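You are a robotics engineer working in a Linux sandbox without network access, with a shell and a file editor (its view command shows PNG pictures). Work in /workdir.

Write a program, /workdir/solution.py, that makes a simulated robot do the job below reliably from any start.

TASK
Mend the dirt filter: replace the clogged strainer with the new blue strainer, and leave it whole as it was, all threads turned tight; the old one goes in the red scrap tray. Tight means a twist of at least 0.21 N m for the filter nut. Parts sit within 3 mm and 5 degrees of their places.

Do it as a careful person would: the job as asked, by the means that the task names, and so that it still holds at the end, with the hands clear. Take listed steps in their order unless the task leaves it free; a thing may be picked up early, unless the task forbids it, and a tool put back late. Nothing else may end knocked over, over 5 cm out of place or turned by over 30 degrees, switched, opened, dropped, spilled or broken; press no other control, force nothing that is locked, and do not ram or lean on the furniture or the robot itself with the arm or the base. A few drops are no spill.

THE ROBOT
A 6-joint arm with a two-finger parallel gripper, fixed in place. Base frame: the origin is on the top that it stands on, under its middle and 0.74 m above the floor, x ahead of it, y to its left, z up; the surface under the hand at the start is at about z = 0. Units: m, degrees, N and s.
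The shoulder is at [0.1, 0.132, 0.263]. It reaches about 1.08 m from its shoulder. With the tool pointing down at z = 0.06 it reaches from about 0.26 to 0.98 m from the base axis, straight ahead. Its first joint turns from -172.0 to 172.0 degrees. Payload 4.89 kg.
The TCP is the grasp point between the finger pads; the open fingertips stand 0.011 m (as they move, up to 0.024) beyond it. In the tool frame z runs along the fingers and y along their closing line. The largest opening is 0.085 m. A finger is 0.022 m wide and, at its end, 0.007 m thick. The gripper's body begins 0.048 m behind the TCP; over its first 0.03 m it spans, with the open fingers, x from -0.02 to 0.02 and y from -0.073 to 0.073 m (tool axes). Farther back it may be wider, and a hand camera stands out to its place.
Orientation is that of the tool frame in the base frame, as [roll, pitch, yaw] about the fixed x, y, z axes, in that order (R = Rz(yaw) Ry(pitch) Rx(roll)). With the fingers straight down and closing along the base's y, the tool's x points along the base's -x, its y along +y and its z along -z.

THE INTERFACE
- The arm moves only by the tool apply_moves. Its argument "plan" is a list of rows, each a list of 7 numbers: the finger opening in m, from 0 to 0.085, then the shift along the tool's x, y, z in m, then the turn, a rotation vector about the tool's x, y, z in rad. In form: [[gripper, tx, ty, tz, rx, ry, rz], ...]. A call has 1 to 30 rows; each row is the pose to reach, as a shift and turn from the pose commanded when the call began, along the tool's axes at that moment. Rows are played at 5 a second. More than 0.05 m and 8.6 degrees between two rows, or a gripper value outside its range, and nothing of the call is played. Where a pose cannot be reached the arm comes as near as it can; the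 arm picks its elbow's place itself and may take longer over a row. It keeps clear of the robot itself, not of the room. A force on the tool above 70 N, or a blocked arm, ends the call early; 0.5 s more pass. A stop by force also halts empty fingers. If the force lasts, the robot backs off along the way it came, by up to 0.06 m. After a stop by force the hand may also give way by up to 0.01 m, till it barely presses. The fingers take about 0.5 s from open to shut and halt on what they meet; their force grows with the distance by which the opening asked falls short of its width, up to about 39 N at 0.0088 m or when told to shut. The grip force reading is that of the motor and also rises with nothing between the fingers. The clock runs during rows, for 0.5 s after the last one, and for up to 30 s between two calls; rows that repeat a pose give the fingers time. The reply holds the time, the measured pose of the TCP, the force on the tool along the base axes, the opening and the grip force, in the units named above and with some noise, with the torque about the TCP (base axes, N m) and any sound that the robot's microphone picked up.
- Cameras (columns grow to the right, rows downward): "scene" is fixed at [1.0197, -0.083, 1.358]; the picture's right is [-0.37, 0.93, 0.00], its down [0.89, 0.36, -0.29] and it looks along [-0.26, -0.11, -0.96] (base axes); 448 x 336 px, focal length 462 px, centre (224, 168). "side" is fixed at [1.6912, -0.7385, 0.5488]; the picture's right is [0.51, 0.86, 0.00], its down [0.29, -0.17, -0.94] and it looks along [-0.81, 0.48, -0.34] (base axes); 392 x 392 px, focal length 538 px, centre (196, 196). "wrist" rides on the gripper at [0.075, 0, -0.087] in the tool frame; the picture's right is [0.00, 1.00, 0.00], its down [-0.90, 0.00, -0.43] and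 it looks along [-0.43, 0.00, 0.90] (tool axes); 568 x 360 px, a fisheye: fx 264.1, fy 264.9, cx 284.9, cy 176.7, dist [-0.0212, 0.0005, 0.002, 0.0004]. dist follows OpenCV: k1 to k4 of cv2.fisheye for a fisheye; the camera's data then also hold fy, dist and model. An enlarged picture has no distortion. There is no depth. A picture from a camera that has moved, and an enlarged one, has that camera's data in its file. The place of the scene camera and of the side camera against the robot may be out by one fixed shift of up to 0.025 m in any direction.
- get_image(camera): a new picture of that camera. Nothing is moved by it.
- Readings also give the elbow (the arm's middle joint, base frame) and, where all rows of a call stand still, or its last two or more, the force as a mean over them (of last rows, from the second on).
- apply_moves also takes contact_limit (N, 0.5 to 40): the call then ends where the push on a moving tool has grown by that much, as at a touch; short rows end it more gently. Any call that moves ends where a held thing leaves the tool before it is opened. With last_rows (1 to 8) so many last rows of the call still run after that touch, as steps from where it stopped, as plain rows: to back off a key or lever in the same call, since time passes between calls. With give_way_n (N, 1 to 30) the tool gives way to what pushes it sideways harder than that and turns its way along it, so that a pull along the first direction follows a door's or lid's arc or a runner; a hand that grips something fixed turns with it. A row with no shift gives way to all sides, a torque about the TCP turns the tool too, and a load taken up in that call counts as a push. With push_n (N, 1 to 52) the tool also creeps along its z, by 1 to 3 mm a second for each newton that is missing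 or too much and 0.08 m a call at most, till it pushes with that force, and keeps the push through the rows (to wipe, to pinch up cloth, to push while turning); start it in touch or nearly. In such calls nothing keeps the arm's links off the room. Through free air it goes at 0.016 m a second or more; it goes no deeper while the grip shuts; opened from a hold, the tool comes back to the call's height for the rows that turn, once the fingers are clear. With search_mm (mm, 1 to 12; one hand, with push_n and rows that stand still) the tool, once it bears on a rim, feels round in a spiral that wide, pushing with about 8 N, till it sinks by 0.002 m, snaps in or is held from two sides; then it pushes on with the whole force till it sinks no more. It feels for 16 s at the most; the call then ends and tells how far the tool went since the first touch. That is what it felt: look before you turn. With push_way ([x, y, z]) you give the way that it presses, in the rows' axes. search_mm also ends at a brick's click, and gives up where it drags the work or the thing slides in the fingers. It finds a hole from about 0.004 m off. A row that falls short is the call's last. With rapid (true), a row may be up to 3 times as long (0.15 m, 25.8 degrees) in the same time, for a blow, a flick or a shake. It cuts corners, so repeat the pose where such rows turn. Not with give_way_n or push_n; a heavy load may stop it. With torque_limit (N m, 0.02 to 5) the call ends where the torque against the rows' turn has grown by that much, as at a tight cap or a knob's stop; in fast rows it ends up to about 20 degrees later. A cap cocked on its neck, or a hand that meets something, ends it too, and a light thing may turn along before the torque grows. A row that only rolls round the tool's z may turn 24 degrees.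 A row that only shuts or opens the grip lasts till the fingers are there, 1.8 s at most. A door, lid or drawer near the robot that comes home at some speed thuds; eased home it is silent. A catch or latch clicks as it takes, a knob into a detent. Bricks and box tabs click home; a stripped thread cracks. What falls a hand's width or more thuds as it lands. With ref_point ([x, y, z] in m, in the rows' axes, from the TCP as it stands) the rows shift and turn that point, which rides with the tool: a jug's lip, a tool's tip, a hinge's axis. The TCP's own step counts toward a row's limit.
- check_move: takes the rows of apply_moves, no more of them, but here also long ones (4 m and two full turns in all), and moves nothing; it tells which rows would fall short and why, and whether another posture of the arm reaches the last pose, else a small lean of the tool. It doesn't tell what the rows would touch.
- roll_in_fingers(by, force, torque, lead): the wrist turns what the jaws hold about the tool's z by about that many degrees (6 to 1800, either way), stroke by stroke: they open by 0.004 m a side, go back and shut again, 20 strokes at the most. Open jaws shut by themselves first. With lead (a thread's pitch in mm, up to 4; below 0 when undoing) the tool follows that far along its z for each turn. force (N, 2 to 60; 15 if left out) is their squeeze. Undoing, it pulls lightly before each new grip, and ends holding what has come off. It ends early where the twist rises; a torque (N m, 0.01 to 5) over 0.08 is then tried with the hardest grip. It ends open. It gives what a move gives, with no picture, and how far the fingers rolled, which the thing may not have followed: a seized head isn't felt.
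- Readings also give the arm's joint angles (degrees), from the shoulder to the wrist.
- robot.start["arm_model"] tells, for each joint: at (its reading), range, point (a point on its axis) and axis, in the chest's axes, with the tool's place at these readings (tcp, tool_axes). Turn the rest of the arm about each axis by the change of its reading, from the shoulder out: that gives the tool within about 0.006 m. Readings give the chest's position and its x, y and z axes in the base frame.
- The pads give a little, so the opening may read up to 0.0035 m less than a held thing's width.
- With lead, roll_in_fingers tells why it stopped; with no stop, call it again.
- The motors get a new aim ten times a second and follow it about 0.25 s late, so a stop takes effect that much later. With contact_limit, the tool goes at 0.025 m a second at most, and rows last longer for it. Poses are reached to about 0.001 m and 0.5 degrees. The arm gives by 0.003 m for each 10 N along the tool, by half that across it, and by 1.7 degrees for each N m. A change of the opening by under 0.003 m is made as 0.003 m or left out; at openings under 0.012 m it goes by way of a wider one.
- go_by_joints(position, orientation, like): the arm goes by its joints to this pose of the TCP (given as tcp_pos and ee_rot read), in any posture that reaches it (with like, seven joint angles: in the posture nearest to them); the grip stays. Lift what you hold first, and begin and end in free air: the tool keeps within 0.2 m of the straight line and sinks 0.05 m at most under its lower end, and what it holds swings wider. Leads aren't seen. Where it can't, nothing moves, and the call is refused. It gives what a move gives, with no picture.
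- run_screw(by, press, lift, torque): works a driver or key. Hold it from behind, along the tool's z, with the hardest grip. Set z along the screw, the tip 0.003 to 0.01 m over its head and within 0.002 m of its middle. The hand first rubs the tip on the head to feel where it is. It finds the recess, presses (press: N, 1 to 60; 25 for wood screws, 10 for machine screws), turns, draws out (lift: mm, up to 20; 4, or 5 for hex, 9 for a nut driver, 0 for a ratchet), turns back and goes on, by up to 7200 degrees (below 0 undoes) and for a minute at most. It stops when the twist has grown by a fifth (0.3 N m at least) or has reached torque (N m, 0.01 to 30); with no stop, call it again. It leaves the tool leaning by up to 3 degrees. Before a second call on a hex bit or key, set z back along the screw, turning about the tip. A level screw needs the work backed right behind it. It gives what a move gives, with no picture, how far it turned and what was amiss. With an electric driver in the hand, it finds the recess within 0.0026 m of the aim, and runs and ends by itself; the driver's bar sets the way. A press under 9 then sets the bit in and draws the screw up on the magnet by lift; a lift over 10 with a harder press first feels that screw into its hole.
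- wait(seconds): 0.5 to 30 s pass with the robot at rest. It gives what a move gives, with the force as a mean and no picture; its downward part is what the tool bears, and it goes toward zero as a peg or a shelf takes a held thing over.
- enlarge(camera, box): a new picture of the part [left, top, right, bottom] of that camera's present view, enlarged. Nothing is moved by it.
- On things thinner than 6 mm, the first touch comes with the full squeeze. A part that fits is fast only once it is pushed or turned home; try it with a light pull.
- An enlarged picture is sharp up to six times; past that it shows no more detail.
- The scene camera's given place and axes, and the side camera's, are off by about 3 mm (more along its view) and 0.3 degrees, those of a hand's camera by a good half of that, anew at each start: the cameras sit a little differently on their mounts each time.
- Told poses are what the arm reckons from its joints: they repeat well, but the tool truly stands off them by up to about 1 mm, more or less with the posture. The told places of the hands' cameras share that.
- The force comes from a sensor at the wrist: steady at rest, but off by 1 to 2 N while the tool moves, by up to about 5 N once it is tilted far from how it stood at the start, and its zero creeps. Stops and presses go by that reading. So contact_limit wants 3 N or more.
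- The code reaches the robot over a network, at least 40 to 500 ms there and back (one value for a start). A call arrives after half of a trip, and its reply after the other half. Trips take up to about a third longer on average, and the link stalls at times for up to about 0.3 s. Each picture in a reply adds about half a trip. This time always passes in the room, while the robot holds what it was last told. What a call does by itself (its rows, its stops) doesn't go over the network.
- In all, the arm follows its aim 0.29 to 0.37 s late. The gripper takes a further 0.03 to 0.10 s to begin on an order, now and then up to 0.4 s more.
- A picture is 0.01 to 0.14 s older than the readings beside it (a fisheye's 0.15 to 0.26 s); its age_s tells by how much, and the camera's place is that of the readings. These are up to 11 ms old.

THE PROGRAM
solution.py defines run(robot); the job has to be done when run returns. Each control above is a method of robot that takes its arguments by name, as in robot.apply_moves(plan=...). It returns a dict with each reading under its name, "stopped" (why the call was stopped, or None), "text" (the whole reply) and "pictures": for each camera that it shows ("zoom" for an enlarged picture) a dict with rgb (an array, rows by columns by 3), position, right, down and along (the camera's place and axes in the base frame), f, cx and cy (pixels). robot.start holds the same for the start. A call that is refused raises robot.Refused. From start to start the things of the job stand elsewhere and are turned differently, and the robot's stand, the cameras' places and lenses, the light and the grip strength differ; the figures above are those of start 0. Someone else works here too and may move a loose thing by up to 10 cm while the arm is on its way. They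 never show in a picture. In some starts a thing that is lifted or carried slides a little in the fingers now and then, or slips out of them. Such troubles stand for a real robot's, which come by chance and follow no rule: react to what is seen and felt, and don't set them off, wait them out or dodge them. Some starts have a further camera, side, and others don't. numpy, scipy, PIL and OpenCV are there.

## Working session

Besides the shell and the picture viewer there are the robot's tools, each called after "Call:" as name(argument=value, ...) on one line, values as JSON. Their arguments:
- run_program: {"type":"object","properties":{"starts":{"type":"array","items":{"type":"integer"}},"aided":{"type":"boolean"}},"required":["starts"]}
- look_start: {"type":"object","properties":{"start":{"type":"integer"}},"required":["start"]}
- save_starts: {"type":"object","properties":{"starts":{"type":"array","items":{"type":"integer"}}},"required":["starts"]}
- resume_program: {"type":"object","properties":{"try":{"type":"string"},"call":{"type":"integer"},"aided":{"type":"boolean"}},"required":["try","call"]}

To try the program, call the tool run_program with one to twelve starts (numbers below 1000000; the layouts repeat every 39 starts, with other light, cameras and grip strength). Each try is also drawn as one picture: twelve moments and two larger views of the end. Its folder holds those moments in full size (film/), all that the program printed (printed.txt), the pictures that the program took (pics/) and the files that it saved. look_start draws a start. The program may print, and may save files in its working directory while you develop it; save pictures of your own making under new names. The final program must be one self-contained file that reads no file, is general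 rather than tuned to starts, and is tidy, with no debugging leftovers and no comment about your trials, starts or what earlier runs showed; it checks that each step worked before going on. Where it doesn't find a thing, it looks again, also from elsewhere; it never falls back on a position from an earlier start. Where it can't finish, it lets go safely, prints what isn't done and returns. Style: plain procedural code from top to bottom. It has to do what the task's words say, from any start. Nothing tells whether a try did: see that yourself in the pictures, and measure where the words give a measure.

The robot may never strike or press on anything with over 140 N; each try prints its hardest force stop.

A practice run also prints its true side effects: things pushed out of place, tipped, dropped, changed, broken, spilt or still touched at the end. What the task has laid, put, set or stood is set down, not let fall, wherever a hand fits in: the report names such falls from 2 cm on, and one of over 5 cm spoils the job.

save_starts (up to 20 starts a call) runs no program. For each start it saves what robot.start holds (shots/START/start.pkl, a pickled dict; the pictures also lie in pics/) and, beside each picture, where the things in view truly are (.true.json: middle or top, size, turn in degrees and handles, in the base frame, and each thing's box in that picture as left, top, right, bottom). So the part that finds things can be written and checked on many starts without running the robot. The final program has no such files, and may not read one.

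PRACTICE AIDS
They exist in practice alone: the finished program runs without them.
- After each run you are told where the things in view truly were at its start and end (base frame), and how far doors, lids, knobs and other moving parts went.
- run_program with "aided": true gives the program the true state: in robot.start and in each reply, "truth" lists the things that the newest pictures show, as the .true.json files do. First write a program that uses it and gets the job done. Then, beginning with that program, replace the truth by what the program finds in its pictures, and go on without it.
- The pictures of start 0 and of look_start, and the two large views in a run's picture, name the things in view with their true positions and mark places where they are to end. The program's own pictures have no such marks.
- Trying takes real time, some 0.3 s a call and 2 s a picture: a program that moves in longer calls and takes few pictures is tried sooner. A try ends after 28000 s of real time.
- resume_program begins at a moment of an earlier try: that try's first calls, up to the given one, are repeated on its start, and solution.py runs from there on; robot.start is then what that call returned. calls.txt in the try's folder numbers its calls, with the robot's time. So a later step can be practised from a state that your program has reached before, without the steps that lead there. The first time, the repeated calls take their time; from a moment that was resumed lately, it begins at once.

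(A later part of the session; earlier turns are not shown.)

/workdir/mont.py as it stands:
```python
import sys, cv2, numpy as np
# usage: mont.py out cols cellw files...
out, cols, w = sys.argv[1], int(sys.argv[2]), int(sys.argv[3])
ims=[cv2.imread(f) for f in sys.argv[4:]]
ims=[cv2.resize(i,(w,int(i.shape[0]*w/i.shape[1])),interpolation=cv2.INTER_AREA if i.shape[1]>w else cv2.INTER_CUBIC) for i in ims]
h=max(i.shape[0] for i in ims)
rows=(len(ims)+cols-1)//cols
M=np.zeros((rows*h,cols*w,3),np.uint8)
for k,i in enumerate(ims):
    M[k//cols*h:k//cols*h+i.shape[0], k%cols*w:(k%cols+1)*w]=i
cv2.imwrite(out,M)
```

```bash
cd /workdir && cat dev/p1_model.py dev/p2_vision.py
```

```text
"""Replace the clogged strainer of the dirt filter and put the filter together again.

From the bottom up, the stud of the filter head carries the strainer, the ring magnet, the
bowl, the seal collar and the nut. The parts come off one by one and wait on the mat, the
clogged strainer goes in the scrap tray, and the stack is rebuilt on the blue strainer.
Lengths are in m and heights count from the bench top.
"""
from types import SimpleNamespace

import cv2
import numpy as np
from scipy.ndimage import gaussian_filter1d, map_coordinates
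from scipy.optimize import least_squares
from scipy.spatial.transform import Rotation

UP = np.array([0.0, 0.0, 1.0])
STUD_TOP = 0.132
PITCH = 0.00125
TIGHT = 0.38            # N m, well over the 0.21 asked for
STROKE_END = 160.0      # degrees of the last joint, either way
SEARCH_Z = 0.36         # the hand passes over the leaflet
TRAVEL_Z = 0.19         # the empty hand passes over the filter
REACH = (0.27, 0.93)

# hole, rim: radii of the top face, whose rim is bevelled. skirt: depth of the lower outline.
# seat: height of the foot in the filter. meets: height of the foot where the close fit begins.
# hold: height of the TCP over the foot in a grip. squeeze: how far the jaws aim under the width.
PARTS = {
    "nut": SimpleNamespace(
        hole=0.00425, rim=0.01545, bevel=0.001, skirt=None, height=0.016, width=0.031,
        seat=0.123, meets=STUD_TOP, hold=0.0255, squeeze=0.0065, colour="brass"),
    "seal collar": SimpleNamespace(
        hole=0.00455, rim=0.0125, bevel=0.0006, skirt=0.0084, height=0.009, width=0.025,
        seat=0.114, meets=STUD_TOP, hold=0.0255, squeeze=0.0065, colour="green"),
    "bowl": SimpleNamespace(
        hole=0.00455, rim=0.02635, bevel=0.00257, skirt=None, height=0.068, width=0.0545,
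        seat=0.046, meets=0.068, hold=0.062, squeeze=0.0065, colour="black"),
    "ring magnet": SimpleNamespace(
        hole=0.00455, rim=0.018, bevel=0.0006, skirt=0.0114, height=0.012, width=0.035,
        seat=0.092, meets=STUD_TOP, hold=0.0265, squeeze=0.0065, colour="red"),
    "clogged strainer": SimpleNamespace(
        hole=0.01255, rim=0.018, bevel=0.0006, skirt=None, height=0.046, width=0.035,
        seat=0.046, meets=0.053, hold=0.048, squeeze=0.005, colour="brown"),
    "blue strainer": SimpleNamespace(
        hole=0.01255, rim=0.018, bevel=0.0006, skirt=None, height=0.046, width=0.035,
        seat=0.046, meets=0.053, hold=0.048, squeeze=0.005, colour="blue"),
}

# Hue (degrees), saturation and value, each from .. to.
COLOURS = {
    "mat": ((208, 240), (0.27, 0.66), (0.15, 1.0)),
    "brass": ((30, 80), (0.10, 0.90), (0.36, 1.0)),
    "yellow": ((35, 70), (0.45, 1.0), (0.35, 1.0)),
    "green": ((105, 170), (0.33, 1.0), (0.10, 1.0)),
    "black": ((0, 360), (0.0, 0.42), (0.0, 0.58)),
    "red": ((345, 374), (0.45, 1.0), (0.18, 1.0)),
    "brown": ((12, 50), (0.25, 0.80), (0.12, 0.72)),
    "blue": ((203, 232), (0.55, 1.0), (0.18, 1.0)),
    "copper": ((12, 30), (0.50, 1.0), (0.35, 1.0)),
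    "white": ((0, 360), (0.0, 0.20), (0.62, 1.0)),
}


class Mishap(Exception):
    """A step did not work and may be tried again."""


class Unfinished(Exception):
    """The job cannot be finished."""


# ---------------------------------------------------------------- pictures

def point(xy, z):
    return np.array([xy[0], xy[1], z], float)


def distance(a, b):
    """Level distance between two places."""
    return float(np.hypot(a[0] - b[0], a[1] - b[1]))


def heading(angle):
    return np.array([np.cos(angle), np.sin(angle)])


def camera_axes(cam):
    return np.column_stack([cam["right"], cam["down"], cam["along"]])


def remounted(cam, mount):
    """The camera, shifted (m) and turned (rad) along its own axes by the six numbers of mount."""
    axes = camera_axes(cam)
    right, down, along = (axes @ Rotation.from_rotvec(mount[3:]).as_matrix()).T
    return dict(cam, position=cam["position"] + axes @ mount[:3], right=right, down=down, along=along)


def project(cam, points):
    """Pixel columns and rows of points of the base frame."""
    x, y, z = np.moveaxis((points - cam["position"]) @ camera_axes(cam), -1, 0)
    if cam.get("model") == "fisheye":
        off_axis = np.maximum(np.hypot(x, y), 1e-9)
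        angle = np.arctan2(off_axis, z)
        scale = angle * np.polyval([*cam["dist"][::-1], 1.0], angle ** 2) / off_axis
    else:
        scale = 1.0 / np.maximum(z, 1e-6)
    return cam["cx"] + cam["f"] * x * scale, cam["cy"] + cam.get("fy", cam["f"]) * y * scale


def top_view(cam, middle, half, cell):
    """The picture laid out on the level plane through middle: colours, and each cell's place."""
    steps = np.arange(-round(half / cell), round(half / cell) + 1) * cell
    x, y = np.meshgrid(middle[0] + steps, middle[1] + steps)
    places = np.dstack([x, y, np.full_like(x, middle[2])])
    u, v = project(cam, places)
    return cv2.remap(cam["rgb"], u.astype(np.float32), v.astype(np.float32), cv2.INTER_LINEAR), places


def coloured(rgb, colour):
    hue, saturation, value = cv2.split(cv2.cvtColor(rgb.astype(np.float32) / 255, cv2.COLOR_RGB2HSV))
    (h0, h1), (s0, s1), (v0, v1) = COLOURS[colour]
    return (((hue - h0) % 360 <= h1 - h0) & (saturation >= s0) & (saturation <= s1)
            & (value > v0) & (value <= v1))


def blobs(mask):
    """The connected patches of a mask, the largest first."""
    _, labels, stats, _ = cv2.connectedComponentsWithStats(mask.astype(np.uint8))
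    return [labels == i + 1 for i in np.argsort(-stats[1:, cv2.CC_STAT_AREA])[:40]]


def hull(mask):
    corners = cv2.convexHull(cv2.findNonZero(mask.astype(np.uint8)))
    return cv2.fillConvexPoly(np.zeros(mask.shape, np.uint8), corners, 1) > 0


def depth_inside(mask, cell):
    """How far each cell lies inside the mask."""
    padded = np.pad(mask, 1).astype(np.uint8)
    return cv2.distanceTransform(padded, cv2.DIST_L2, 5)[1:-1, 1:-1] * cell


def ring_candidates(part, cam, around, spread, count):
    """Likely middles of an upright part's top face, within spread of around and at its height."""
    drop = cam["position"][2] - around[2]
    cell = max(0.0003, 0.7 * drop / cam["f"], spread / 200)
    margin = int((part.rim + 0.003) / cell) + 2
    rgb, places = top_view(cam, around, spread + margin * cell, cell)
    shade = cv2.GaussianBlur(np.log(rgb.astype(np.float32) + 20), (0, 0), 1.0)
    dx, dy = cv2.Sobel(shade, -1, 1, 0) / 8, cv2.Sobel(shade, -1, 0, 1) / 8
    size = len(rgb) - 2 * margin
    inner = np.s_[margin:-margin, margin:-margin]
    shrink = drop / (drop + part.bevel)
    rim_shift = (cam["position"] - around)[:2] * (1 - shrink)
    score = np.zeros((size, size), np.float32)
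    for angle in np.arange(20) * np.pi / 20:
        way = heading(angle)
        edge = np.minimum(np.linalg.norm(dx * way[0] + dy * way[1], axis=2), 0.08)
        for offset in (part.hole * way, -part.hole * way,
                       rim_shift + part.rim * shrink * way, rim_shift - part.rim * shrink * way):
            column, row = margin + np.rint(offset / cell).astype(int)
            score += edge[row:row + size, column:column + size]
    radius = np.hypot(*np.meshgrid(*[np.arange(-margin, margin + 1) * cell] * 2))
    face = ((radius > part.hole + 0.001) & (radius < part.rim - 0.001)).astype(np.float32)
    share = cv2.filter2D(coloured(rgb, part.colour).astype(np.float32), -1, face / face.sum())[inner]
    score *= share * (share > 0.35)
    found = []
    while len(found) < count and score.max() > 0:
        best = places[inner][np.unravel_index(score.argmax(), score.shape)]
        found.append(best)
        score[np.linalg.norm(places[inner] - best, axis=2) < part.rim] = 0
    return found


def ring_outline(part, cam, top, axis, on_stud):
    """Samples of a part's visible circles: radius, depth under the top, outward way and kind."""
    away = top - cam["position"]
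    away -= axis * (away @ axis)
    away /= np.linalg.norm(away)
    angle = np.linspace(-np.pi, np.pi, 72, endpoint=False)
    ways = np.outer(np.cos(angle), away) + np.outer(np.sin(angle), np.cross(axis, away))
    circles = [(part.hole, 0.0, np.abs(angle) <= np.pi, True),
               (part.rim, part.bevel, np.abs(angle) <= (np.pi if part.colour == "black" else 1.5), False)]
    if part.skirt:
        circles.append((part.rim, part.skirt, np.abs(angle) > 2.1, False))
    samples = [(radius, depth, ways[i], is_hole) for radius, depth, seen, is_hole in circles
               for i in np.flatnonzero(seen)
               if not (on_stud and np.cos(angle[i]) > -0.3 and abs(np.sin(angle[i])) * radius < 0.0052)]
    return [np.array(column) for column in zip(*samples)]


def fit_ring(part, cam, top, on_stud=False, may_lean=False):
    """Fit a part's circles to the picture's edges, starting upright with the top face at top.

    Gives the top's middle, the part's axis and the share of the outline that was found.
    """
    shade = np.log(cam["rgb"].astype(np.float32) + 20)
    eye = cam["position"]
    start = np.array([*top * 1000, 0.0, 0.0])
    slack = np.array([50, 50, 8] + [12 if may_lean else 0.05] * 2)
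    rough = 2.5 if part.colour == "brass" else 1.0

    def pose(q):
        return q[:3] / 1000, Rotation.from_rotvec(np.radians([q[3], q[4], 0])).apply(UP)

    q = start
    for window in (0.002, 0.0012, 0.0008, 0.0006):
        top, axis = pose(q)
        radius, depth, ways, is_hole = ring_outline(part, cam, top, axis, on_stud)
        offsets = np.arange(-1, 1.001, 0.00004 / window) * window
        widths = np.where(is_hole, 1.0, min(rough, 0.002 / window))
        spokes = (top - depth[:, None, None] * axis
                  + (radius[:, None] + np.outer(widths, offsets))[..., None] * ways[:, None])
        u, v = project(cam, spokes)
        profile = np.dstack([map_coordinates(shade[..., k], [v, u], order=1, mode="nearest") for k in range(3)])
        slope = gaussian_filter1d(profile, 3, axis=1, order=1, mode="nearest")
        if part.colour != "black":
            slope[~is_hole] -= 0.8 * slope[~is_hole].mean(axis=2, keepdims=True)
        strength = np.linalg.norm(slope, axis=2) * (0.7 + 0.3 * np.cos(offsets / window * np.pi / 2))
        peak = strength.argmax(axis=1)
        rows = np.arange(len(peak))
        clear = (strength[rows, peak] > 0.008) & (peak > 2) & (peak < len(offsets) - 3)
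        rays = spokes[rows, peak] - eye
        tolerance = np.where(is_hole, 0.00012, 0.00012 * rough)

        def misses(q):
            top, axis = pose(q)
            middles = top - depth[:, None] * axis
            hits = eye + rays * (((middles - eye) @ axis) / (rays @ axis))[:, None]
            return (np.linalg.norm(hits - middles, axis=1) - radius) / tolerance

        q = least_squares(lambda q: np.concatenate([misses(q)[clear], (q - start) / slack]), q,
                          loss="cauchy", f_scale=window / 0.0006, max_nfev=20).x
    found = clear & (np.abs(misses(q)) < 2)
    shares = [found[~is_hole].mean()] + ([found[is_hole].mean()] if is_hole.sum() > 30 else [])
    top, axis = pose(q)
    return SimpleNamespace(top=top, axis=axis, quality=float(np.mean(shares)))


def measure_ring(part, cam, around, spread, rises=(0.0,), on_stud=False, may_lean=False):
    """The part's top face near around, tried at several heights along the line of sight; or None."""
    sight = around - cam["position"]
    fits = []
    for rise in rises:
        for top in ring_candidates(part, cam, around + sight * rise / sight[2], spread, 1):
            fits.append(fit_ring(part, cam, top, on_stud, may_lean))
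        if fits and fits[-1].quality > 0.85:
            break
    best = max(fits, key=lambda fit: fit.quality, default=None)
    return best if best and best.quality > 0.6 else None
```

```bash
cd /workdir && cat dev/p3_motion.py dev/p4_find.py
```

```text
# ---------------------------------------------------------------- moving

def note(bot, reply):
    """Keep the readings of a reply."""
    bot.reply = reply
    bot.tcp = np.array(reply["tcp_pos"], float)
    bot.axes = Rotation.from_euler("xyz", reply["ee_rot"], degrees=True).as_matrix()
    bot.roll = reply["joint angles"][-1]


def pointing_down(yaw):
    """Tool axes with the fingers straight down and the camera standing out towards yaw (rad)."""
    return Rotation.from_euler("xyz", [np.pi, 0, yaw]).as_matrix()


def present_yaw(bot):
    return np.arctan2(bot.axes[1, 0], bot.axes[0, 0])


def inward_yaw(place):
    """The yaw that has the camera on the robot's side of a place."""
    return np.arctan2(place[1], place[0]) + np.pi


def within_reach(place):
    radius = max(np.hypot(place[0], place[1]), 1e-6)
    return np.array(place[:2]) * np.clip(radius, *REACH) / radius


def play(bot, rows, **limits):
    """Play rows and tell whether the call was stopped. A part lost on the way is a mishap."""
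    note(bot, bot.robot.apply_moves(plan=[[float(x) for x in row] for row in rows], **limits))
    bot.gap = rows[-1][0]
    if bot.held and bot.reply["finger_gap"] < bot.gap + 0.0015:
        name, bot.held = bot.held, None
        bot.places[name] = point(bot.tcp, 0.0)
        raise Mishap(f"the {name} slipped out of the fingers")
    return bool(bot.reply["stopped"])


def move(bot, target, axes=None, gap=None, step=0.04, contact=None):
    """Move the TCP along a straight line. With contact (N), tell whether it touched on the way."""
    axes = pointing_down(present_yaw(bot)) if axes is None else axes
    gap = bot.gap if gap is None else gap
    limits = {"contact_limit": contact} if contact else {}
    while True:
        shift = bot.axes.T @ (target - bot.tcp)
        turn = Rotation.from_matrix(bot.axes.T @ axes).as_rotvec()
        count = int(max(np.linalg.norm(shift) / step, np.degrees(np.linalg.norm(turn)) / 8.3)) + 1
        rows = [[gap, *shift * k / count, *turn * k / count] for k in range(1, min(count, 30) + 1)]
        if play(bot, rows, **limits):
            if contact:
                return True
            raise Mishap("a move was stopped: " + bot.reply["stopped"])
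        if count <= 30:
            return False


def settle(bot, target, axes):
    """Move, and correct till the TCP stands close over the target."""
    for _ in range(4):
        move(bot, target, axes)
        if distance(bot.tcp, target) < 0.0003:
            return
    if np.linalg.norm(bot.tcp - target) > 0.002:
        raise Mishap("the hand does not get to its place")


def rise(bot, z):
    if bot.tcp[2] < z - 0.002:
        move(bot, point(bot.tcp, z), step=0.03)


def travel(bot, target, yaw, gap=None):
    """Go over the filter and the parts, hand down, to a point in free air."""
    overhang = (bot.grasp.top[2] + PARTS[bot.held].height + 0.012) if bot.held else 0.0
    clear_z = max(TRAVEL_Z, STUD_TOP + overhang)
    far = distance(bot.tcp, target) > 0.01
    if far:
        rise(bot, clear_z)
    roll = bot.roll - (np.degrees(yaw - present_yaw(bot)) + 180) % 360 + 180
    if abs(roll - bot.roll) > 50 or abs(roll) > 165:
        roll_to(bot, np.clip((roll + 180) % 360 - 180, -120, 120))
    if far and target[2] < clear_z - 0.002:
        move(bot, point(target, clear_z), pointing_down(yaw), gap)
    move(bot, target, pointing_down(yaw), gap)


def roll_rows(gap, degrees, start=(0, 0, 0), shift=(0, 0, 0), pivot=(0, 0, 0), pace=23.5):
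    """Rows that roll the tool about the line through pivot while it shifts on from start."""
    count = int(abs(degrees) / pace) + 1
    rows = []
    for share in np.arange(1, count + 1) / count:
        turn = np.radians(degrees) * share * UP
        swing = pivot - Rotation.from_rotvec(turn).apply(pivot)
        rows.append([gap, *(start + share * np.array(shift) + swing), *turn])
    return rows


def roll_to(bot, roll):
    """Roll the hand in free air till its last joint reads roll."""
    if play(bot, roll_rows(bot.gap, roll - bot.roll)):
        raise Mishap("a roll of the hand was stopped: " + bot.reply["stopped"])


def set_jaws(bot, gap):
    play(bot, [[gap, 0, 0, 0, 0, 0, 0]])


def close_on(bot, name):
    """Grip a part and check by the opening that it is between the pads."""
    part = PARTS[name]
    set_jaws(bot, part.width - part.squeeze)
    if abs(bot.reply["finger_gap"] - part.width) > 0.003:
        set_jaws(bot, part.width + 0.02)
        raise Mishap(f"the fingers did not close on the {name}")
    bot.held = name
    bot.grasp = SimpleNamespace(top=(part.hold - part.height) * UP, axis=-UP)


def let_go(bot):
    """Open the fingers round the held part, and keep where it was left."""
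    name = bot.held
    bot.places[name] = held_foot(bot)
    bot.held = None
    set_jaws(bot, PARTS[name].width + 0.016)


def held_foot(bot):
    """The middle of the held part's foot in the base frame."""
    return bot.tcp + bot.axes @ (bot.grasp.top - PARTS[bot.held].height * bot.grasp.axis)


def pose_for(bot, foot, yaw):
    """The TCP's place and axes that have the held part upright with its foot at foot."""
    axes = pointing_down(yaw)
    lean = np.cross(axes @ bot.grasp.axis, UP)
    axes = Rotation.from_rotvec(lean).as_matrix() @ axes
    return foot - axes @ (bot.grasp.top - PARTS[bot.held].height * bot.grasp.axis), axes


# ---------------------------------------------------------------- finding things

def wide_look(bot):
    return remounted(bot.robot.get_image(camera="wrist")["pictures"]["wrist"], bot.mount)


def close_look(bot, middle, half):
    """An enlarged wrist picture of what lies within half of a point."""
    lens = bot.lens
    right, down, along = (bot.axes @ camera_axes(lens)).T
    cam = dict(lens, position=bot.tcp + bot.axes @ lens["position"], right=right, down=down, along=along)
    u, v = project(cam, middle + half * np.array([[1, 0, 0], [-1, 0, 0], [0, 1, 0], [0, -1, 0], [0, 0, -0.5]]))
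    rows, columns = lens["rgb"].shape[:2]
    side = int(np.clip(1.1 * max(np.ptp(u), np.ptp(v)), 60, rows - 40))
    left = int(np.clip((u.min() + u.max() - side) / 2, 0, columns - side))
    top = int(np.clip((v.min() + v.max() - side) / 2, 0, rows - side))
    reply = bot.robot.enlarge(camera="wrist", box=[left, top, left + side, top + side])
    return remounted(reply["pictures"]["zoom"], bot.mount)


def see_part(bot, name, foot, spread=0.008, rises=(0.0,), on_stud=False):
    """Look closely for an upright part with its foot near foot; gives its foot, or None."""
    part = PARTS[name]
    top = foot + part.height * UP
    fit = measure_ring(part, close_look(bot, top, part.rim + spread + 0.004), top, spread, rises, on_stud)
    return fit and fit.top - part.height * UP


def read_scene(bot, cam):
    """Rough places of the mat, the filter, the scrap tray and the blue strainer, where they show."""
    cell = 0.004
    seen = {}
    rgb, places = top_view(cam, np.zeros(3), 1.15, cell)
    mats = blobs(cv2.medianBlur(coloured(rgb, "mat").astype(np.uint8), 5))
    if not mats:
        return seen
    mat = hull(mats[0])
    seen["mat"] = places[mat].mean(axis=0)
    near_mat = depth_inside(~mat, cell) < 0.3

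    def at_height(mask, z):
        sight = places[mask].mean(axis=0) - cam["position"]
        return cam["position"] + sight * (1 - z / cam["position"][2])

    brass = coloured(rgb, "yellow") & (depth_inside(mat, cell) > 0.02)
    if brass.sum() * cell ** 2 > 0.0005:
        seen["filter"] = at_height(brass, 0.07)
    reds = blobs(coloured(rgb, "red") & near_mat)
    if reds and reds[0].sum() * cell ** 2 > 0.004:
        seen["scrap tray"] = at_height(hull(reds[0]), 0.015)
    white = cv2.blur(coloured(rgb, "white").astype(np.float32), (21, 21))
    blues = [blob for blob in blobs(cv2.dilate((coloured(rgb, "blue") & near_mat & ~mat).astype(np.uint8), None))
             if 0.0006 < blob.sum() * cell ** 2 < 0.005]
    if blues:
        best = max(blues, key=lambda blob: blob.sum() * white[blob].mean())
        seen["blue strainer"] = at_height(best, 0.045)
    return seen


def hint(bot, thing):
    """Where the scene camera has a thing, now or else when it last saw it; None if it never did."""
    bot.hints.update(read_scene(bot, bot.robot.get_image(camera="scene")["pictures"]["scene"]))
    return bot.hints[thing] + bot.scene_shift if thing in bot.hints else None


def viewpoints(first, middle, radius):
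    """Places to look from: the likeliest one, if there is one, then a ring round middle."""
    ring = [middle[:2] + radius * heading(inward_yaw(middle) + k * np.pi / 3) for k in (0, 3, -1, 1, -2, 2)]
    return [within_reach(place) for place in ([] if first is None else [first]) + ring]


def hunt(bot, name, places, foot_z=0.0):
    """Look down from over each place in turn for an upright part; gives its foot, or None."""
    part = PARTS[name]
    for place in places:
        rise(bot, SEARCH_Z - 0.1)
        rise(bot, SEARCH_Z if bot.tcp[2] > TRAVEL_Z + 0.08 else 0.0)
        travel(bot, point(place, SEARCH_Z), inward_yaw(place), gap=0.085)
        around = point(place, foot_z + part.height)
        for top in ring_candidates(part, wide_look(bot), around, 0.22, 4):
            foot = see_part(bot, name, top - part.height * UP, 0.012, (0.0, 0.008))
            if foot is not None and abs(foot[2] - foot_z) < 0.016:
                return foot
    return None


def find_filter(bot):
    """Find the nut on the filter, first in the scene picture and then from above."""
    bot.hints.update(read_scene(bot, bot.robot.start["pictures"]["scene"]))
    rise(bot, SEARCH_Z)
    if "filter" not in bot.hints:
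        move(bot, point(within_reach(bot.tcp * 0.6), SEARCH_Z + 0.05))
        hint(bot, "filter")
    middle = bot.hints.get("mat", bot.tcp)
    foot = hunt(bot, "nut", viewpoints(bot.hints.get("filter", middle), middle, 0.2), PARTS["nut"].seat)
    if foot is None:
        raise Unfinished("the filter was not found")
    bot.stud = foot[:2]
    bot.yaw = inward_yaw(foot)
    if "filter" in bot.hints and distance(foot, bot.hints["filter"]) < 0.05:
        bot.scene_shift = point(foot - bot.hints["filter"], 0.0)


def calibrate(bot):
    """See the nut from several sides, and solve for the stud's place and the camera's true mount."""
    nut = PARTS["nut"]
    top_z = nut.seat + nut.height
    views = []
    for z, roll in ((0.27, None), (0.175, None), (0.175, -110.0), (0.175, 70.0), (0.175, STROKE_END)):
        if roll is None:
            travel(bot, point(bot.stud, z), bot.yaw, gap=0.07)
        else:
            roll_to(bot, roll)
        top = point(bot.stud, top_z)
        cam = close_look(bot, top, nut.rim + 0.012)
        fit = measure_ring(nut, cam, top, 0.01, (0.0, 0.004, -0.004))
        if fit:
            views.append((cam, camera_axes(cam).T @ (fit.top - cam["position"])))
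    if len(views) < 4:
        raise Mishap("the nut was not seen well enough")

    def misses(q):
        out = [q[:3] / 0.002, q[3:6] / 0.0035, [(q[8] - top_z) / 0.0005]]
        for cam, seen in views:
            cam = remounted(cam, q[:6])
            miss = camera_axes(cam).T @ (q[6:] - cam["position"]) - seen
            range_ = np.linalg.norm(seen)
            along = miss @ seen / range_
            out += [(miss - along * seen / range_) / 0.00015, [along / (0.03 * range_ ** 2)]]
        return np.concatenate(out)

    result = least_squares(misses, [0, 0, 0, 0, 0, 0, *bot.stud, top_z], x_scale=0.001, loss="soft_l1")
    if np.abs(result.fun[7:]).max() > 6:
        raise Mishap("the views of the nut do not agree")
    bot.mount += result.x[:6]
    bot.stud = result.x[6:8]
    bot.places["nut"] = result.x[6:] - nut.height * UP


def free_spot(bot):
    """A clear place on the mat, near the filter, where a part can wait."""
    cell = 0.003
    away = -heading(bot.yaw)
    left = heading(bot.yaw - np.pi / 2)
    for offset in (0.05 * away, 0.1 * left, 0.18 * away):
        travel(bot, point(within_reach(bot.stud + offset), 0.3), bot.yaw, gap=0.085)
        rgb, places = top_view(wide_look(bot), point(bot.stud, 0.0), 0.45, cell)
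        room = depth_inside(cv2.medianBlur(coloured(rgb, "mat").astype(np.uint8), 5), cell)
        offsets = places[..., :2] - bot.stud
        from_filter = np.linalg.norm(offsets, axis=2)
        radius = np.linalg.norm(places, axis=2)
        usable = (from_filter > 0.16) & (radius > REACH[0] + 0.05) & (radius < REACH[1] - 0.04)
        # The forearm passes on the right of the hand, so the left is the roomier side.
        cost = from_filter - 0.3 * offsets @ left + 8 * np.maximum(0.075 - room, 0)
        cost[~usable | (room < 0.055)] = np.inf
        if np.isfinite(cost.min()):
            return places[np.unravel_index(cost.argmin(), cost.shape)]
    raise Unfinished("there is no free place on the mat")


def see_scrap_tray(bot):
    """A point well inside the scrap tray, if the wrist camera shows the tray; else None."""
    cell = 0.002
    rgb, places = top_view(wide_look(bot), point(bot.tcp, 0.02), 0.3, cell)
    reds = blobs(coloured(rgb, "red"))
    if not reds or reds[0].sum() * cell ** 2 < 0.005:
        return None
    room = depth_inside(hull(reds[0]), cell)
    if room.max() < 0.04:
        return None
    return point(places[room > room.max() - 0.01].mean(axis=0), 0.004)


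def is_seated(bot, name):
    """Whether a part sits in its place on the stud, as seen from above it."""
    part = PARTS[name]
    travel(bot, point(bot.stud, 0.175), present_yaw(bot), gap=max(bot.gap, part.width + 0.02))
    foot = see_part(bot, name, point(bot.stud, part.seat), on_stud=name != "nut")
    return foot is not None and distance(foot, bot.stud) < 0.002 and abs(foot[2] - part.seat) < 0.0025


def locate(bot, name):
    """The foot of a loose part, measured from close above it, wherever it has got to."""
    part = PARTS[name]
    foot = bot.places.get(name)
    for _ in range(3):
        if foot is not None:
            over_filter = distance(foot, bot.stud) < 0.13
            look_z = 0.175 if over_filter else max(0.105, foot[2] + part.height + 0.05)
            travel(bot, point(foot, look_z), bot.yaw, gap=part.width + 0.024)
            on_stud = distance(foot, bot.stud) < 0.01
            if on_stud:
                seen = see_part(bot, name, point(bot.stud, part.seat), 0.008, (0.0, 0.006, 0.012), True)
            else:
                seen = see_part(bot, name, foot, 0.012, (0.0, 0.005))
            if seen is not None:
                bot.places[name] = seen
                return seen
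        first = hint(bot, name) if foot is None else foot
        foot = hunt(bot, name, viewpoints(first, bot.stud if first is None else first, 0.22))
    raise Unfinished(f"the {name} was not found")


def check_grasp(bot):
    """Measure how the held part lies in the hand, and tell whether that is squarely enough."""
    part = PARTS[bot.held]
    top = bot.tcp + bot.axes @ bot.grasp.top
    fit = measure_ring(part, close_look(bot, top, part.rim + 0.012), top, 0.008,
                       (0.0, -0.004, -0.008, -0.012, 0.004), may_lean=True)
    if fit is None:
        return False
    axis = bot.axes.T @ fit.axis
    lean = np.degrees(np.arccos(min(-axis[2], 1.0)))
    bot.grasp = SimpleNamespace(top=bot.axes.T @ (fit.top - bot.tcp), axis=axis if lean > 1.5 else -UP)
    sunk = bot.grasp.top[2] - (part.hold - part.height)
    return lean < 3 and abs(bot.grasp.top[0]) < 0.003 and sunk < 0.25 * part.height
```

```bash
cd /workdir && cat dev/p5_job.py; cat dev/t2.py; cat dev/t1.py; cat dev/vis0.py
```

```text
# ---------------------------------------------------------------- handling parts

def pick_up(bot, name):
    """Find a part, on the stud or elsewhere, and grip it."""
    part = PARTS[name]
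    foot = locate(bot, name)
    axes = pointing_down(bot.yaw)
    settle(bot, point(foot, foot[2] + max(part.height + 0.03, part.hold + 0.012)), axes)
    if move(bot, foot + part.hold * UP, axes, step=0.005, contact=6):
        raise Mishap(f"the fingers met something on their way down to the {name}")
    close_on(bot, name)


def carry(bot, foot):
    """Lift the held part clear of the stud and take it over a place, still at that height."""
    yaw = present_yaw(bot)
    top_of_way = STUD_TOP + 0.012
    if held_foot(bot)[2] < top_of_way - 0.002:
        move(bot, bot.tcp + (top_of_way - held_foot(bot)[2]) * UP, bot.axes, step=0.025)
    move(bot, *pose_for(bot, point(foot, top_of_way), yaw), step=0.03)


def set_down(bot, foot):
    """Lower the held part till it stands, and let go of it."""
    yaw = present_yaw(bot)
    check_grasp(bot)
    move(bot, *pose_for(bot, foot + 0.01 * UP, yaw), step=0.03)
    if not move(bot, *pose_for(bot, foot - 0.008 * UP, yaw), step=0.004, contact=4):
        raise Mishap(f"the {bot.held} found nothing to stand on")
    let_go(bot)


def put_aside(bot, name):
    """Stand the held part on its place on the mat, and see that it stands there."""
    carry(bot, bot.spots[name])
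    set_down(bot, bot.spots[name])
    locate(bot, name)


def put_in_scrap(bot, name):
    """Stand the held part in the scrap tray, and see that it is there."""
    for _ in range(3):
        carry(bot, within_reach(bot.scrap))
        seen = see_scrap_tray(bot)
        if seen is not None and distance(seen, bot.tcp) < 0.05:
            break
        bot.scrap = hint(bot, "scrap tray") if seen is None else seen
    else:
        raise Mishap("the scrap tray was not seen")
    bot.scrap = seen
    carry(bot, within_reach(seen))
    set_down(bot, point(within_reach(seen), seen[2]))
    if distance(locate(bot, name), seen) > 0.035:
        raise Mishap(f"the {name} is not in the scrap tray")


def present_to_stud(bot, name, roll=None):
    """Bring the held part squarely over the stud, to just above where its close fit begins."""
    part = PARTS[name]
    source = point(bot.places[name], 0.0)
    carry(bot, bot.stud)
    if roll is not None:
        roll_to(bot, roll)
    yaw = present_yaw(bot)
    if not check_grasp(bot):
        carry(bot, source)
        set_down(bot, source)
        raise Mishap(f"the {name} did not lie squarely in the fingers")
    if part.meets < STUD_TOP:
        if move(bot, *pose_for(bot, point(bot.stud, part.meets + 0.004), yaw), step=0.005, contact=6):
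            raise Mishap(f"the {name} met something on its way down")
    settle(bot, *pose_for(bot, point(bot.stud, part.meets + 0.003), yaw))
    return yaw


def put_on_stud(bot, name):
    """Slide the held part down the stud to its seat, let go, and see that it sits there."""
    part = PARTS[name]
    yaw = present_to_stud(bot, name)
    aim = point(bot.stud, part.seat - 0.005)
    for force in (6, 10, 14):
        touched = move(bot, *pose_for(bot, aim, yaw), step=0.004, contact=force)
        short = held_foot(bot)[2] - part.seat
        if not touched or short < 0.0015:
            break
        if held_foot(bot)[2] > part.meets - 0.003:
            raise Mishap(f"the {name} does not go over the stud")
        aim = point(held_foot(bot), aim[2])
    if not touched or short > 0.015:
        raise Mishap(f"the {name} does not come home")
    let_go(bot)
    if not is_seated(bot, name):
        raise Mishap(f"the {name} does not sit in its place")


def back_off(bot):
    """After a mishap, go straight up into free air."""
    try:
        rise(bot, TRAVEL_Z + 0.02)
    except Mishap as mishap:
        print(mishap)


def retry(bot, step, *args):
    """Do a step, starting it anew after each mishap."""
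    for _ in range(8):
        try:
            return step(bot, *args)
        except Mishap as mishap:
            print(f"{mishap}; trying again")
            back_off(bot)
    raise Unfinished("a step kept failing")


def transfer(bot, name, deliver):
    if bot.held != name:
        pick_up(bot, name)
    deliver(bot, name)


# ---------------------------------------------------------------- the nut

def reach_round_nut(bot, roll, z):
    """With the fingers open round the nut, roll the hand to roll and centre it on the stud."""
    for _ in range(3):
        if abs(roll - bot.roll) > 2:
            roll_to(bot, roll)
        if distance(bot.tcp, bot.stud) < 0.0005 and abs(bot.tcp[2] - z) < 0.0007:
            return
        move(bot, point(bot.stud, z), step=0.01)


def stroke(bot, degrees, press, gap, pivot=(0, 0, 0), pace=23.5, **limits):
    """Turn the nut with the jaws at gap, following its lead and pressing (m, down) on top of it."""
    lead = PITCH * degrees / 360
    rows = roll_rows(gap, degrees, shift=(0, 0, lead + press), pivot=pivot, pace=pace)
    return play(bot, [[gap, 0, 0, 0, 0, 0, 0]] * (gap != bot.gap) + rows + [rows[-1]] * 2, **limits)


def release_nut(bot, press):
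    """Take the press off the nut and open the fingers round it."""
    bot.held = None
    play(bot, [[gap, 0, 0, -press, 0, 0, 0] for gap in (bot.gap, PARTS["nut"].width + 0.012)])


def undo_nut(bot):
    """Unscrew the nut stroke by stroke, pulling lightly, and end holding it."""
    nut = PARTS["nut"]
    pull = 0.002
    z = bot.places["nut"][2] + nut.hold
    move(bot, point(bot.stud, max(bot.tcp[2], z + 0.02)), gap=nut.width + 0.014)
    if move(bot, point(bot.stud, z), step=0.005, contact=6):
        raise Mishap("the fingers met something on their way down to the nut")
    for count in range(14):
        reach_round_nut(bot, STROKE_END, z)
        before = bot.tcp[2]
        if stroke(bot, -STROKE_END - bot.roll, -pull, nut.width - (0.012 if count == 0 else nut.squeeze)):
            release_nut(bot, 0.0)
            raise Mishap("a stroke on the nut was stopped")
        if bot.reply["finger_gap"] < nut.width - 0.003:
            raise Mishap("the nut is not between the fingers")
        risen = bot.tcp[2] - before
        if risen > PITCH * 2 * STROKE_END / 360 + pull / 2:
            if not move(bot, bot.tcp + 0.008 * UP, bot.axes, step=0.003, contact=5):
                close_on(bot, "nut")
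                return
            release_nut(bot, 0.0)
        else:
            release_nut(bot, -pull)
        z += min(risen, PITCH)
        bot.places["nut"] = point(bot.stud, z - nut.hold)
    raise Unfinished("the nut does not come off")


def take_nut_off(bot):
    if bot.on_thread:
        undo_nut(bot)
        bot.on_thread = False
        move(bot, bot.tcp + 0.012 * UP, bot.axes)
        roll_to(bot, bot.roll - np.degrees(bot.yaw - present_yaw(bot)) % 360 + 360)
    transfer(bot, "nut", put_aside)


def start_nut(bot, name):
    """Set the held nut on the stud and turn it till a light pull shows that the thread has taken."""
    nut = PARTS[name]
    yaw = present_to_stud(bot, name, -STROKE_END)
    touched = move(bot, *pose_for(bot, point(bot.stud, STUD_TOP - 0.007), yaw), step=0.003, contact=4)
    if not touched or held_foot(bot)[2] < STUD_TOP - 0.005:
        raise Mishap("the nut did not meet the stud")
    pivot = point(bot.grasp.top, 0.0)
    if stroke(bot, STROKE_END - bot.roll, 0.0015, bot.gap, pivot, torque_limit=0.15):
        stroke(bot, -STROKE_END - bot.roll, 0.0, bot.gap, pivot)
        raise Mishap("the nut binds on the first turn")
    before = bot.tcp[2]
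    play(bot, [[bot.gap, 0, 0, -0.004 * share, 0, 0, 0] for share in (0.5, 1, 1)])
    if bot.tcp[2] - before > 0.0015:
        raise Mishap("the thread did not take")
    bot.places[name] = point(bot.stud, held_foot(bot)[2])
    release_nut(bot, -0.0025)
    bot.on_thread = True


def twist(bot):
    """The twist (N m) on the tool about the upright, from a few readings at rest."""
    readings = [bot.reply["torque"][2]]
    for _ in range(2):
        note(bot, bot.robot.wait(seconds=0.5))
        readings.append(bot.reply["torque"][2])
    return float(np.mean(readings))


def tighten_nut(bot):
    """Run the nut down in long strokes, then turn it tight in small steps."""
    nut = PARTS["nut"]
    press = 0.001
    z = bot.places["nut"][2] + nut.hold
    for _ in range(14):
        reach_round_nut(bot, -STROKE_END, z)
        before = bot.tcp[2]
        near_home = z - nut.hold - nut.seat < 0.002
        snug = stroke(bot, 280 if near_home else STROKE_END - bot.roll, press, nut.width - nut.squeeze,
                      pace=11 if near_home else 23.5, torque_limit=0.12)
        z += bot.tcp[2] - before
        bot.places["nut"] = point(bot.stud, z - nut.hold)
        snug = snug or bot.reply["torque"][2] > 0.14
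        release_nut(bot, 0.0 if snug else press)
        if snug and turn_tight(bot, z):
            return
    raise Unfinished("the nut does not come tight")


def turn_tight(bot, z):
    """Turn the nut by small steps in the hardest grip; tell whether it has come tight."""
    reach_round_nut(bot, min(bot.roll, 70.0), z)
    zero = twist(bot)
    set_jaws(bot, 0.0)
    greatest = 0.0
    while bot.roll < STROKE_END:
        degrees = 3.0 if greatest > 0.2 else 6.0
        play(bot, roll_rows(0.0, degrees, shift=(0, 0, PITCH * degrees / 360)))
        felt = bot.reply["torque"][2] - zero
        if felt > TIGHT - 0.08:
            felt = twist(bot) - zero
        # The pads ride over the knurl where the grip is too weak for more.
        if felt > TIGHT or felt < greatest - 0.1:
            greatest = max(greatest, felt)
            break
        greatest = max(greatest, felt)
    release_nut(bot, 0.0)
    return greatest > TIGHT - 0.08


def put_nut_on(bot):
    if not bot.on_thread:
        transfer(bot, "nut", start_nut)
    tighten_nut(bot)
    rise(bot, 0.175)
    if not is_seated(bot, "nut"):
        raise Unfinished("the nut is tight but does not sit in its place")


# ---------------------------------------------------------------- the job

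def begin(robot):
    """The record of what is known of the robot and the parts."""
    bot = SimpleNamespace(robot=robot, gap=0.085, held=None, grasp=None, mount=np.zeros(6), stud=None, yaw=None,
                          on_thread=True, hints={}, scene_shift=np.zeros(3), places={}, spots={}, scrap=None)
    note(bot, robot.start)
    cam = robot.start["pictures"]["wrist"]
    bot.lens = dict(cam, position=bot.axes.T @ (cam["position"] - bot.tcp),
                    **{way: bot.axes.T @ cam[way] for way in ("right", "down", "along")})
    return bot


def give_up(bot):
    """Stand a held part somewhere safe and lift the hand clear."""
    try:
        if bot.held:
            spot = bot.spots.get(bot.held, bot.spots.get("nut"))
            carry(bot, spot)
            set_down(bot, spot)
    except Mishap as mishap:
        print(mishap)
    back_off(bot)


def run(robot):
    bot = begin(robot)
    doing = "finding the filter"
    try:
        retry(bot, find_filter)
        bot.spots["nut"] = retry(bot, free_spot)
        retry(bot, calibrate)

        doing = "taking off the nut"
        retry(bot, take_nut_off)
        for name in ("seal collar", "bowl", "ring magnet"):
            doing = f"taking off the {name}"
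            bot.spots[name] = retry(bot, free_spot)
            bot.places[name] = point(bot.stud, PARTS[name].seat)
            retry(bot, transfer, name, put_aside)

        doing = "scrapping the clogged strainer"
        bot.scrap = hint(bot, "scrap tray")
        bot.places["clogged strainer"] = point(bot.stud, PARTS["clogged strainer"].seat)
        retry(bot, transfer, "clogged strainer", put_in_scrap)

        for name in ("blue strainer", "ring magnet", "bowl", "seal collar"):
            doing = f"putting on the {name}"
            retry(bot, transfer, name, put_on_stud)
        doing = "putting on the nut"
        retry(bot, put_nut_on)
        rise(bot, 0.3)
        print("Done: the blue strainer is in, the nut is tight and the clogged strainer is in the scrap tray.")
    except (Unfinished, Mishap, robot.Refused) as trouble:
        print(f"Not done: {doing}, and all that comes after it ({trouble}).")
        give_up(bot)
import pickle, json, glob
exec(open('p1_model.py').read()); exec(open('p2_vision.py').read()); exec(open('p4_find.py').read())
np.set_printoptions(precision=0, suppress=True, linewidth=200)
for s in list(range(20))+[39,40]:
    st = pickle.load(open(f'../shots/{s}/start.pkl','rb')); th={}
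    for f in glob.glob(f'../shots/{s}/pics/*.true.json'):
        for t in json.load(open(f))['things']: th[t['name']]=np.array(t.get('centre',t.get('top')))
    seen = read_scene(None, st['pictures']['scene'])
    print(s, [(k, (seen[k]-th[n])[:2]*1e3 if k in seen else None) for k,n in (('filter','filter nut'),('scrap tray','scrap'),('blue strainer','blue strainer'))])
import sys, time, glob, json
exec(open('p1_model.py').read()); exec(open('p2_vision.py').read())
from vis0 import load
np.set_printoptions(precision=2, suppress=True, linewidth=200)
M = np.array([0.3424e-3,-0.8488e-3,-2.0297e-3, *np.radians([0.1238,0.1629,0.0752])])
z7 = sorted(glob.glob('../runs/007_start0/pics/*zoom.png')); z8 = sorted(glob.glob('../runs/008_start0/pics/*zoom.png'))
N,C,B,G,O,U = list(PARTS)
A = [0.6393,-0.1053]
items = [(N,z7[0],'h',.0257-.016),(N,z7[1],[.815,-.144,.016],0),(C,z7[2],[*A,.1235],1),(C,z7[3],[*A,.1235],1),(C,z7[4],'h',.0177),(C,z7[5],'h',.0177),(C,z7[6],[.756,-.228,.009],0),
 (B,z7[7],[*A,.114],1),(B,z7[8],[*A,.114],1),(B,z7[9],'h',-.0043),(B,z7[11],[.891,-.195,.068],0),(G,z7[12],[*A,.104],1),
 (G,z8[0],'h',.0141),(G,z8[1],[.826,-.272,.012],0),(O,z8[2],[*A,.092],1),(O,z8[3],'h',.003),(O,z8[4],[.848,-.398,.05],0),(U,z8[7],[.399,.005,.05],0),(U,z8[8],'h',.0026),(U,z8[9],'h',.0026),(U,z8[11],[*A,.092],1),
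 (G,z8[13],'h',.0131),(G,z8[14],'h',.0131),(G,z8[16],[*A,.104],1),(B,z8[18],'h',-.0044),(B,z8[19],'h',-.0044),(B,z8[21],[*A,.114],1),(C,z8[23],'h',.0176),(C,z8[24],'h',.0176),(C,z8[26],[*A,.123],1),(N,z8[28],'h',.0086),(N,z8[29],'h',.0086)]
for name,f,c,x in items:
    raw = load(f); cam = remounted(raw, M); t=time.time()
    if c == 'h':
        ax = camera_axes(raw) @ np.linalg.inv(np.array([[0.0015,1,0.0016],[-0.9026,0.002,-0.4307],[-0.4307,-0.0009,0.9026]]).T)
        tcp = raw['position'] - ax @ [0.0733,0.0004,-0.0868]; c = tcp + ax @ [0,0,x]
        r = measure_ring(PARTS[name], cam, c+[0.002,0.001,0.001], 0.008, (0,-0.004,-0.008), False, True)
    else:
        c = np.array(c); r = measure_ring(PARTS[name], cam, c+[0.002,0.001,0.001], 0.008, (0,), bool(x), False)
    print(name, f[-12:], x, None if r is None else ((r.top-c)*1e3, np.degrees(r.axis[:2]), round(r.quality,2)), round(time.time()-t,2))
for s,c in ((1,[0.607,-0.089]),(7,[0.002,0.544]),(10,[0.617,-0.056]),(16,[0.363,-0.474])):
    c = point(c,.139); w = load(sorted(glob.glob(f'../runs/009_start{s}/pics/*wrist.png'))[-1]); t=time.time()
    print(s, [(p-c)[:2]*1e3 for p in ring_candidates(PARTS[N], w, c+[.03,.02,0], 0.2, 3)], time.time()-t)
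    for f in sorted(glob.glob(f'../runs/009_start{s}/pics/*zoom.png'))[:5]:
        r = measure_ring(PARTS[N], load(f), c, 0.008); print('   ', None if r is None else ((r.top-c)*1e3, round(r.quality,2)))
import json, glob, cv2, numpy as np
from scipy.optimize import least_squares
from scipy.ndimage import map_coordinates, gaussian_filter1d
from scipy.spatial.transform import Rotation as Rot
np.set_printoptions(precision=4, suppress=True, linewidth=200)
def load(f):
    c = json.load(open(f[:-4]+'.json'))
    for k in ('position','right','down','along'): c[k] = np.array(c[k])
    c['rgb'] = cv2.imread(f)[:, :, ::-1].copy()
    return c
def project(cam, P):
    v = np.asarray(P) - cam['position']
    x, y, z = v @ cam['right'], v @ cam['down'], v @ cam['along']
    if cam.get('model') == 'fisheye':
        r = np.hypot(x, y); th = np.arctan2(r, z); k = cam['dist']
        s = th*(1+k[0]*th**2+k[1]*th**4+k[2]*th**6+k[3]*th**8)/np.maximum(r,1e-12)
        return np.stack([cam['cx']+cam['f']*x*s, cam['cy']+cam['fy']*y*s], -1)
    return np.stack([cam['cx']+cam['f']*x/z, cam['cy']+cam['f']*y/z], -1)
def ortho(cam, c, half, res, ang=0):
    g = np.arange(-half, half+res/2, res); X, Y = np.meshgrid(g, g)
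    ca, sa = np.cos(ang), np.sin(ang)
    P = np.stack([c[0]+X*ca-Y*sa, c[1]+X*sa+Y*ca, np.full_like(X, c[2])], -1)
    uv = project(cam, P).astype(np.float32)
    return cv2.remap(cam['rgb'], uv[...,0], uv[...,1], cv2.INTER_CUBIC)
def circle(c, r, a): return np.asarray(c) + r*np.stack([np.cos(a), np.sin(a), 0*a], -1)
def hole_pts(cam, c, r, w):
    a = np.linspace(0, 2*np.pi, 72, endpoint=False); rr = np.arange(r-w, r+w, 0.00003)
    P = np.stack([circle(c, x, a) for x in rr], 1); uv = project(cam, P)
    L = np.log(cam['rgb'].astype(float)+20)
    prof = np.stack([map_coordinates(L[...,k], [uv[...,1], uv[...,0]], order=1, mode='nearest') for k in range(3)], -1)
    g = np.linalg.norm(gaussian_filter1d(prof, 3, axis=1, order=1), axis=-1)
    i = g.argmax(1)
    return uv[np.arange(len(a)), i], g.max(1)
def rays(cam, uv):
    return cam['along'] + (uv[:, :1]-cam['cx'])/cam['f']*cam['right'] + (uv[:, 1:]-cam['cy'])/cam['f']*cam['down']
def hit(cam, uv, z):
    d = rays(cam, uv); return cam['position'] + d*((z-cam['position'][2])/d[:, 2:])
def shifted(cam, t, w):
    M = np.stack([cam['right'], cam['down'], cam['along']], 1); M2 = M @ Rot.from_rotvec(w).as_matrix()
    return dict(cam, position=cam['position']+M@t, right=M2[:,0], down=M2[:,1], along=M2[:,2])
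```

View /workdir/start0/pics/000_scene.png

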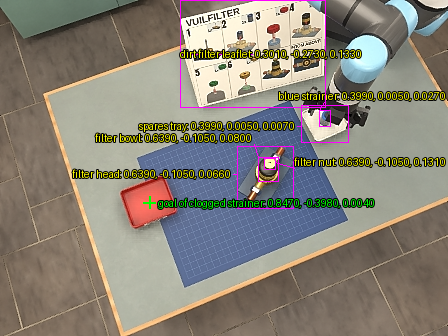

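```bash
cd /workdir && ls shots/3/pics shots/3; python3 mont.py /tmp/m.png 5 400 $(for s in 0 1 2 3 4 5 6 7 8 9 10 11 12 13 14 15 16 17 18 19; do ls shots/$s/pics/*scene.png; done); cd dev; python3 t2.py; nproc
```

```text
shots/3:
pics
start.pkl

shots/3/pics:
000_scene.json
000_scene.png
000_scene.true.json
000_side.json
000_side.png
000_side.true.json
000_wrist.json
000_wrist.png
000_wrist.true.json
0 [('filter', array([10., -0.])), ('scrap tray', array([-18.,  -6.])), ('blue strainer', None)]
1 [('filter', array([-25.,  24.])), ('scrap tray', array([-10., -15.])), ('blue strainer', None)]
2 [('filter', array([ 8., 11.])), ('scrap tray', array([ 3., 15.])), ('blue strainer', None)]
3 [('filter', array([ 6., 12.])), ('scrap tray', array([-0., 13.])), ('blue strainer', array([-2., 13.]))]
4 [('filter', array([ 1., 13.])), ('scrap tray', array([-9., 12.])), ('blue strainer', array([-14.,  17.]))]
5 [('filter', array([-19.,   3.])), ('scrap tray', array([-13.,   9.])), ('blue strainer', None)]
6 [('filter', array([22., -1.])), ('scrap tray', array([ 19., -18.])), ('blue strainer', None)]
7 [('filter', array([ 5., 41.])), ('scrap tray', array([ 5., 18.])), ('blue strainer', None)]
8 [('filter', array([-19., -11.])), ('scrap tray', array([-25.,  -9.])), ('blue strainer', None)]
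9 [('filter', array([ 6., 24.])), ('scrap tray', array([-3.,  6.])), ('blue strainer', None)]
10 [('filter', array([3., 6.])), ('scrap tray', array([ -6., -10.])), ('blue strainer', array([-10.,  -3.]))]
11 [('filter', array([ 19., -26.])), ('scrap tray', array([  6., -15.])), ('blue strainer', None)]
12 [('filter', array([ 9., -1.])), ('scrap tray', array([ 18., -15.])), ('blue strainer', None)]
13 [('filter', array([23., 18.])), ('scrap tray', array([14., -5.])), ('blue strainer', None)]
14 [('filter', array([  9., -20.])), ('scrap tray', array([ -1., -23.])), ('blue strainer', array([ -1., -17.]))]
15 [('filter', array([16.,  5.])), ('scrap tray', array([13.,  0.])), ('blue strainer', array([9., 4.]))]
16 [('filter', array([17., -7.])), ('scrap tray', array([ -1., -23.])), ('blue strainer', array([  9., -20.]))]
17 [('filter', array([-6.,  8.])), ('scrap tray', array([-20.,   2.])), ('blue strainer', array([-22.,   6.]))]
18 [('filter', array([ 7., -4.])), ('scrap tray', array([ 10., -26.])), ('blue strainer', array([ -1., -23.]))]
19 [('filter', array([ 12., -18.])), ('scrap tray', array([  9., -12.])), ('blue strainer', array([ 2., -8.]))]
39 [('filter', array([18., 14.])), ('scrap tray', array([ 5., 13.])), ('blue strainer', None)]
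40 [('filter', array([30.,  8.])), ('scrap tray', array([ 22., -13.])), ('blue strainer', array([ 17., -10.]))]
2
```

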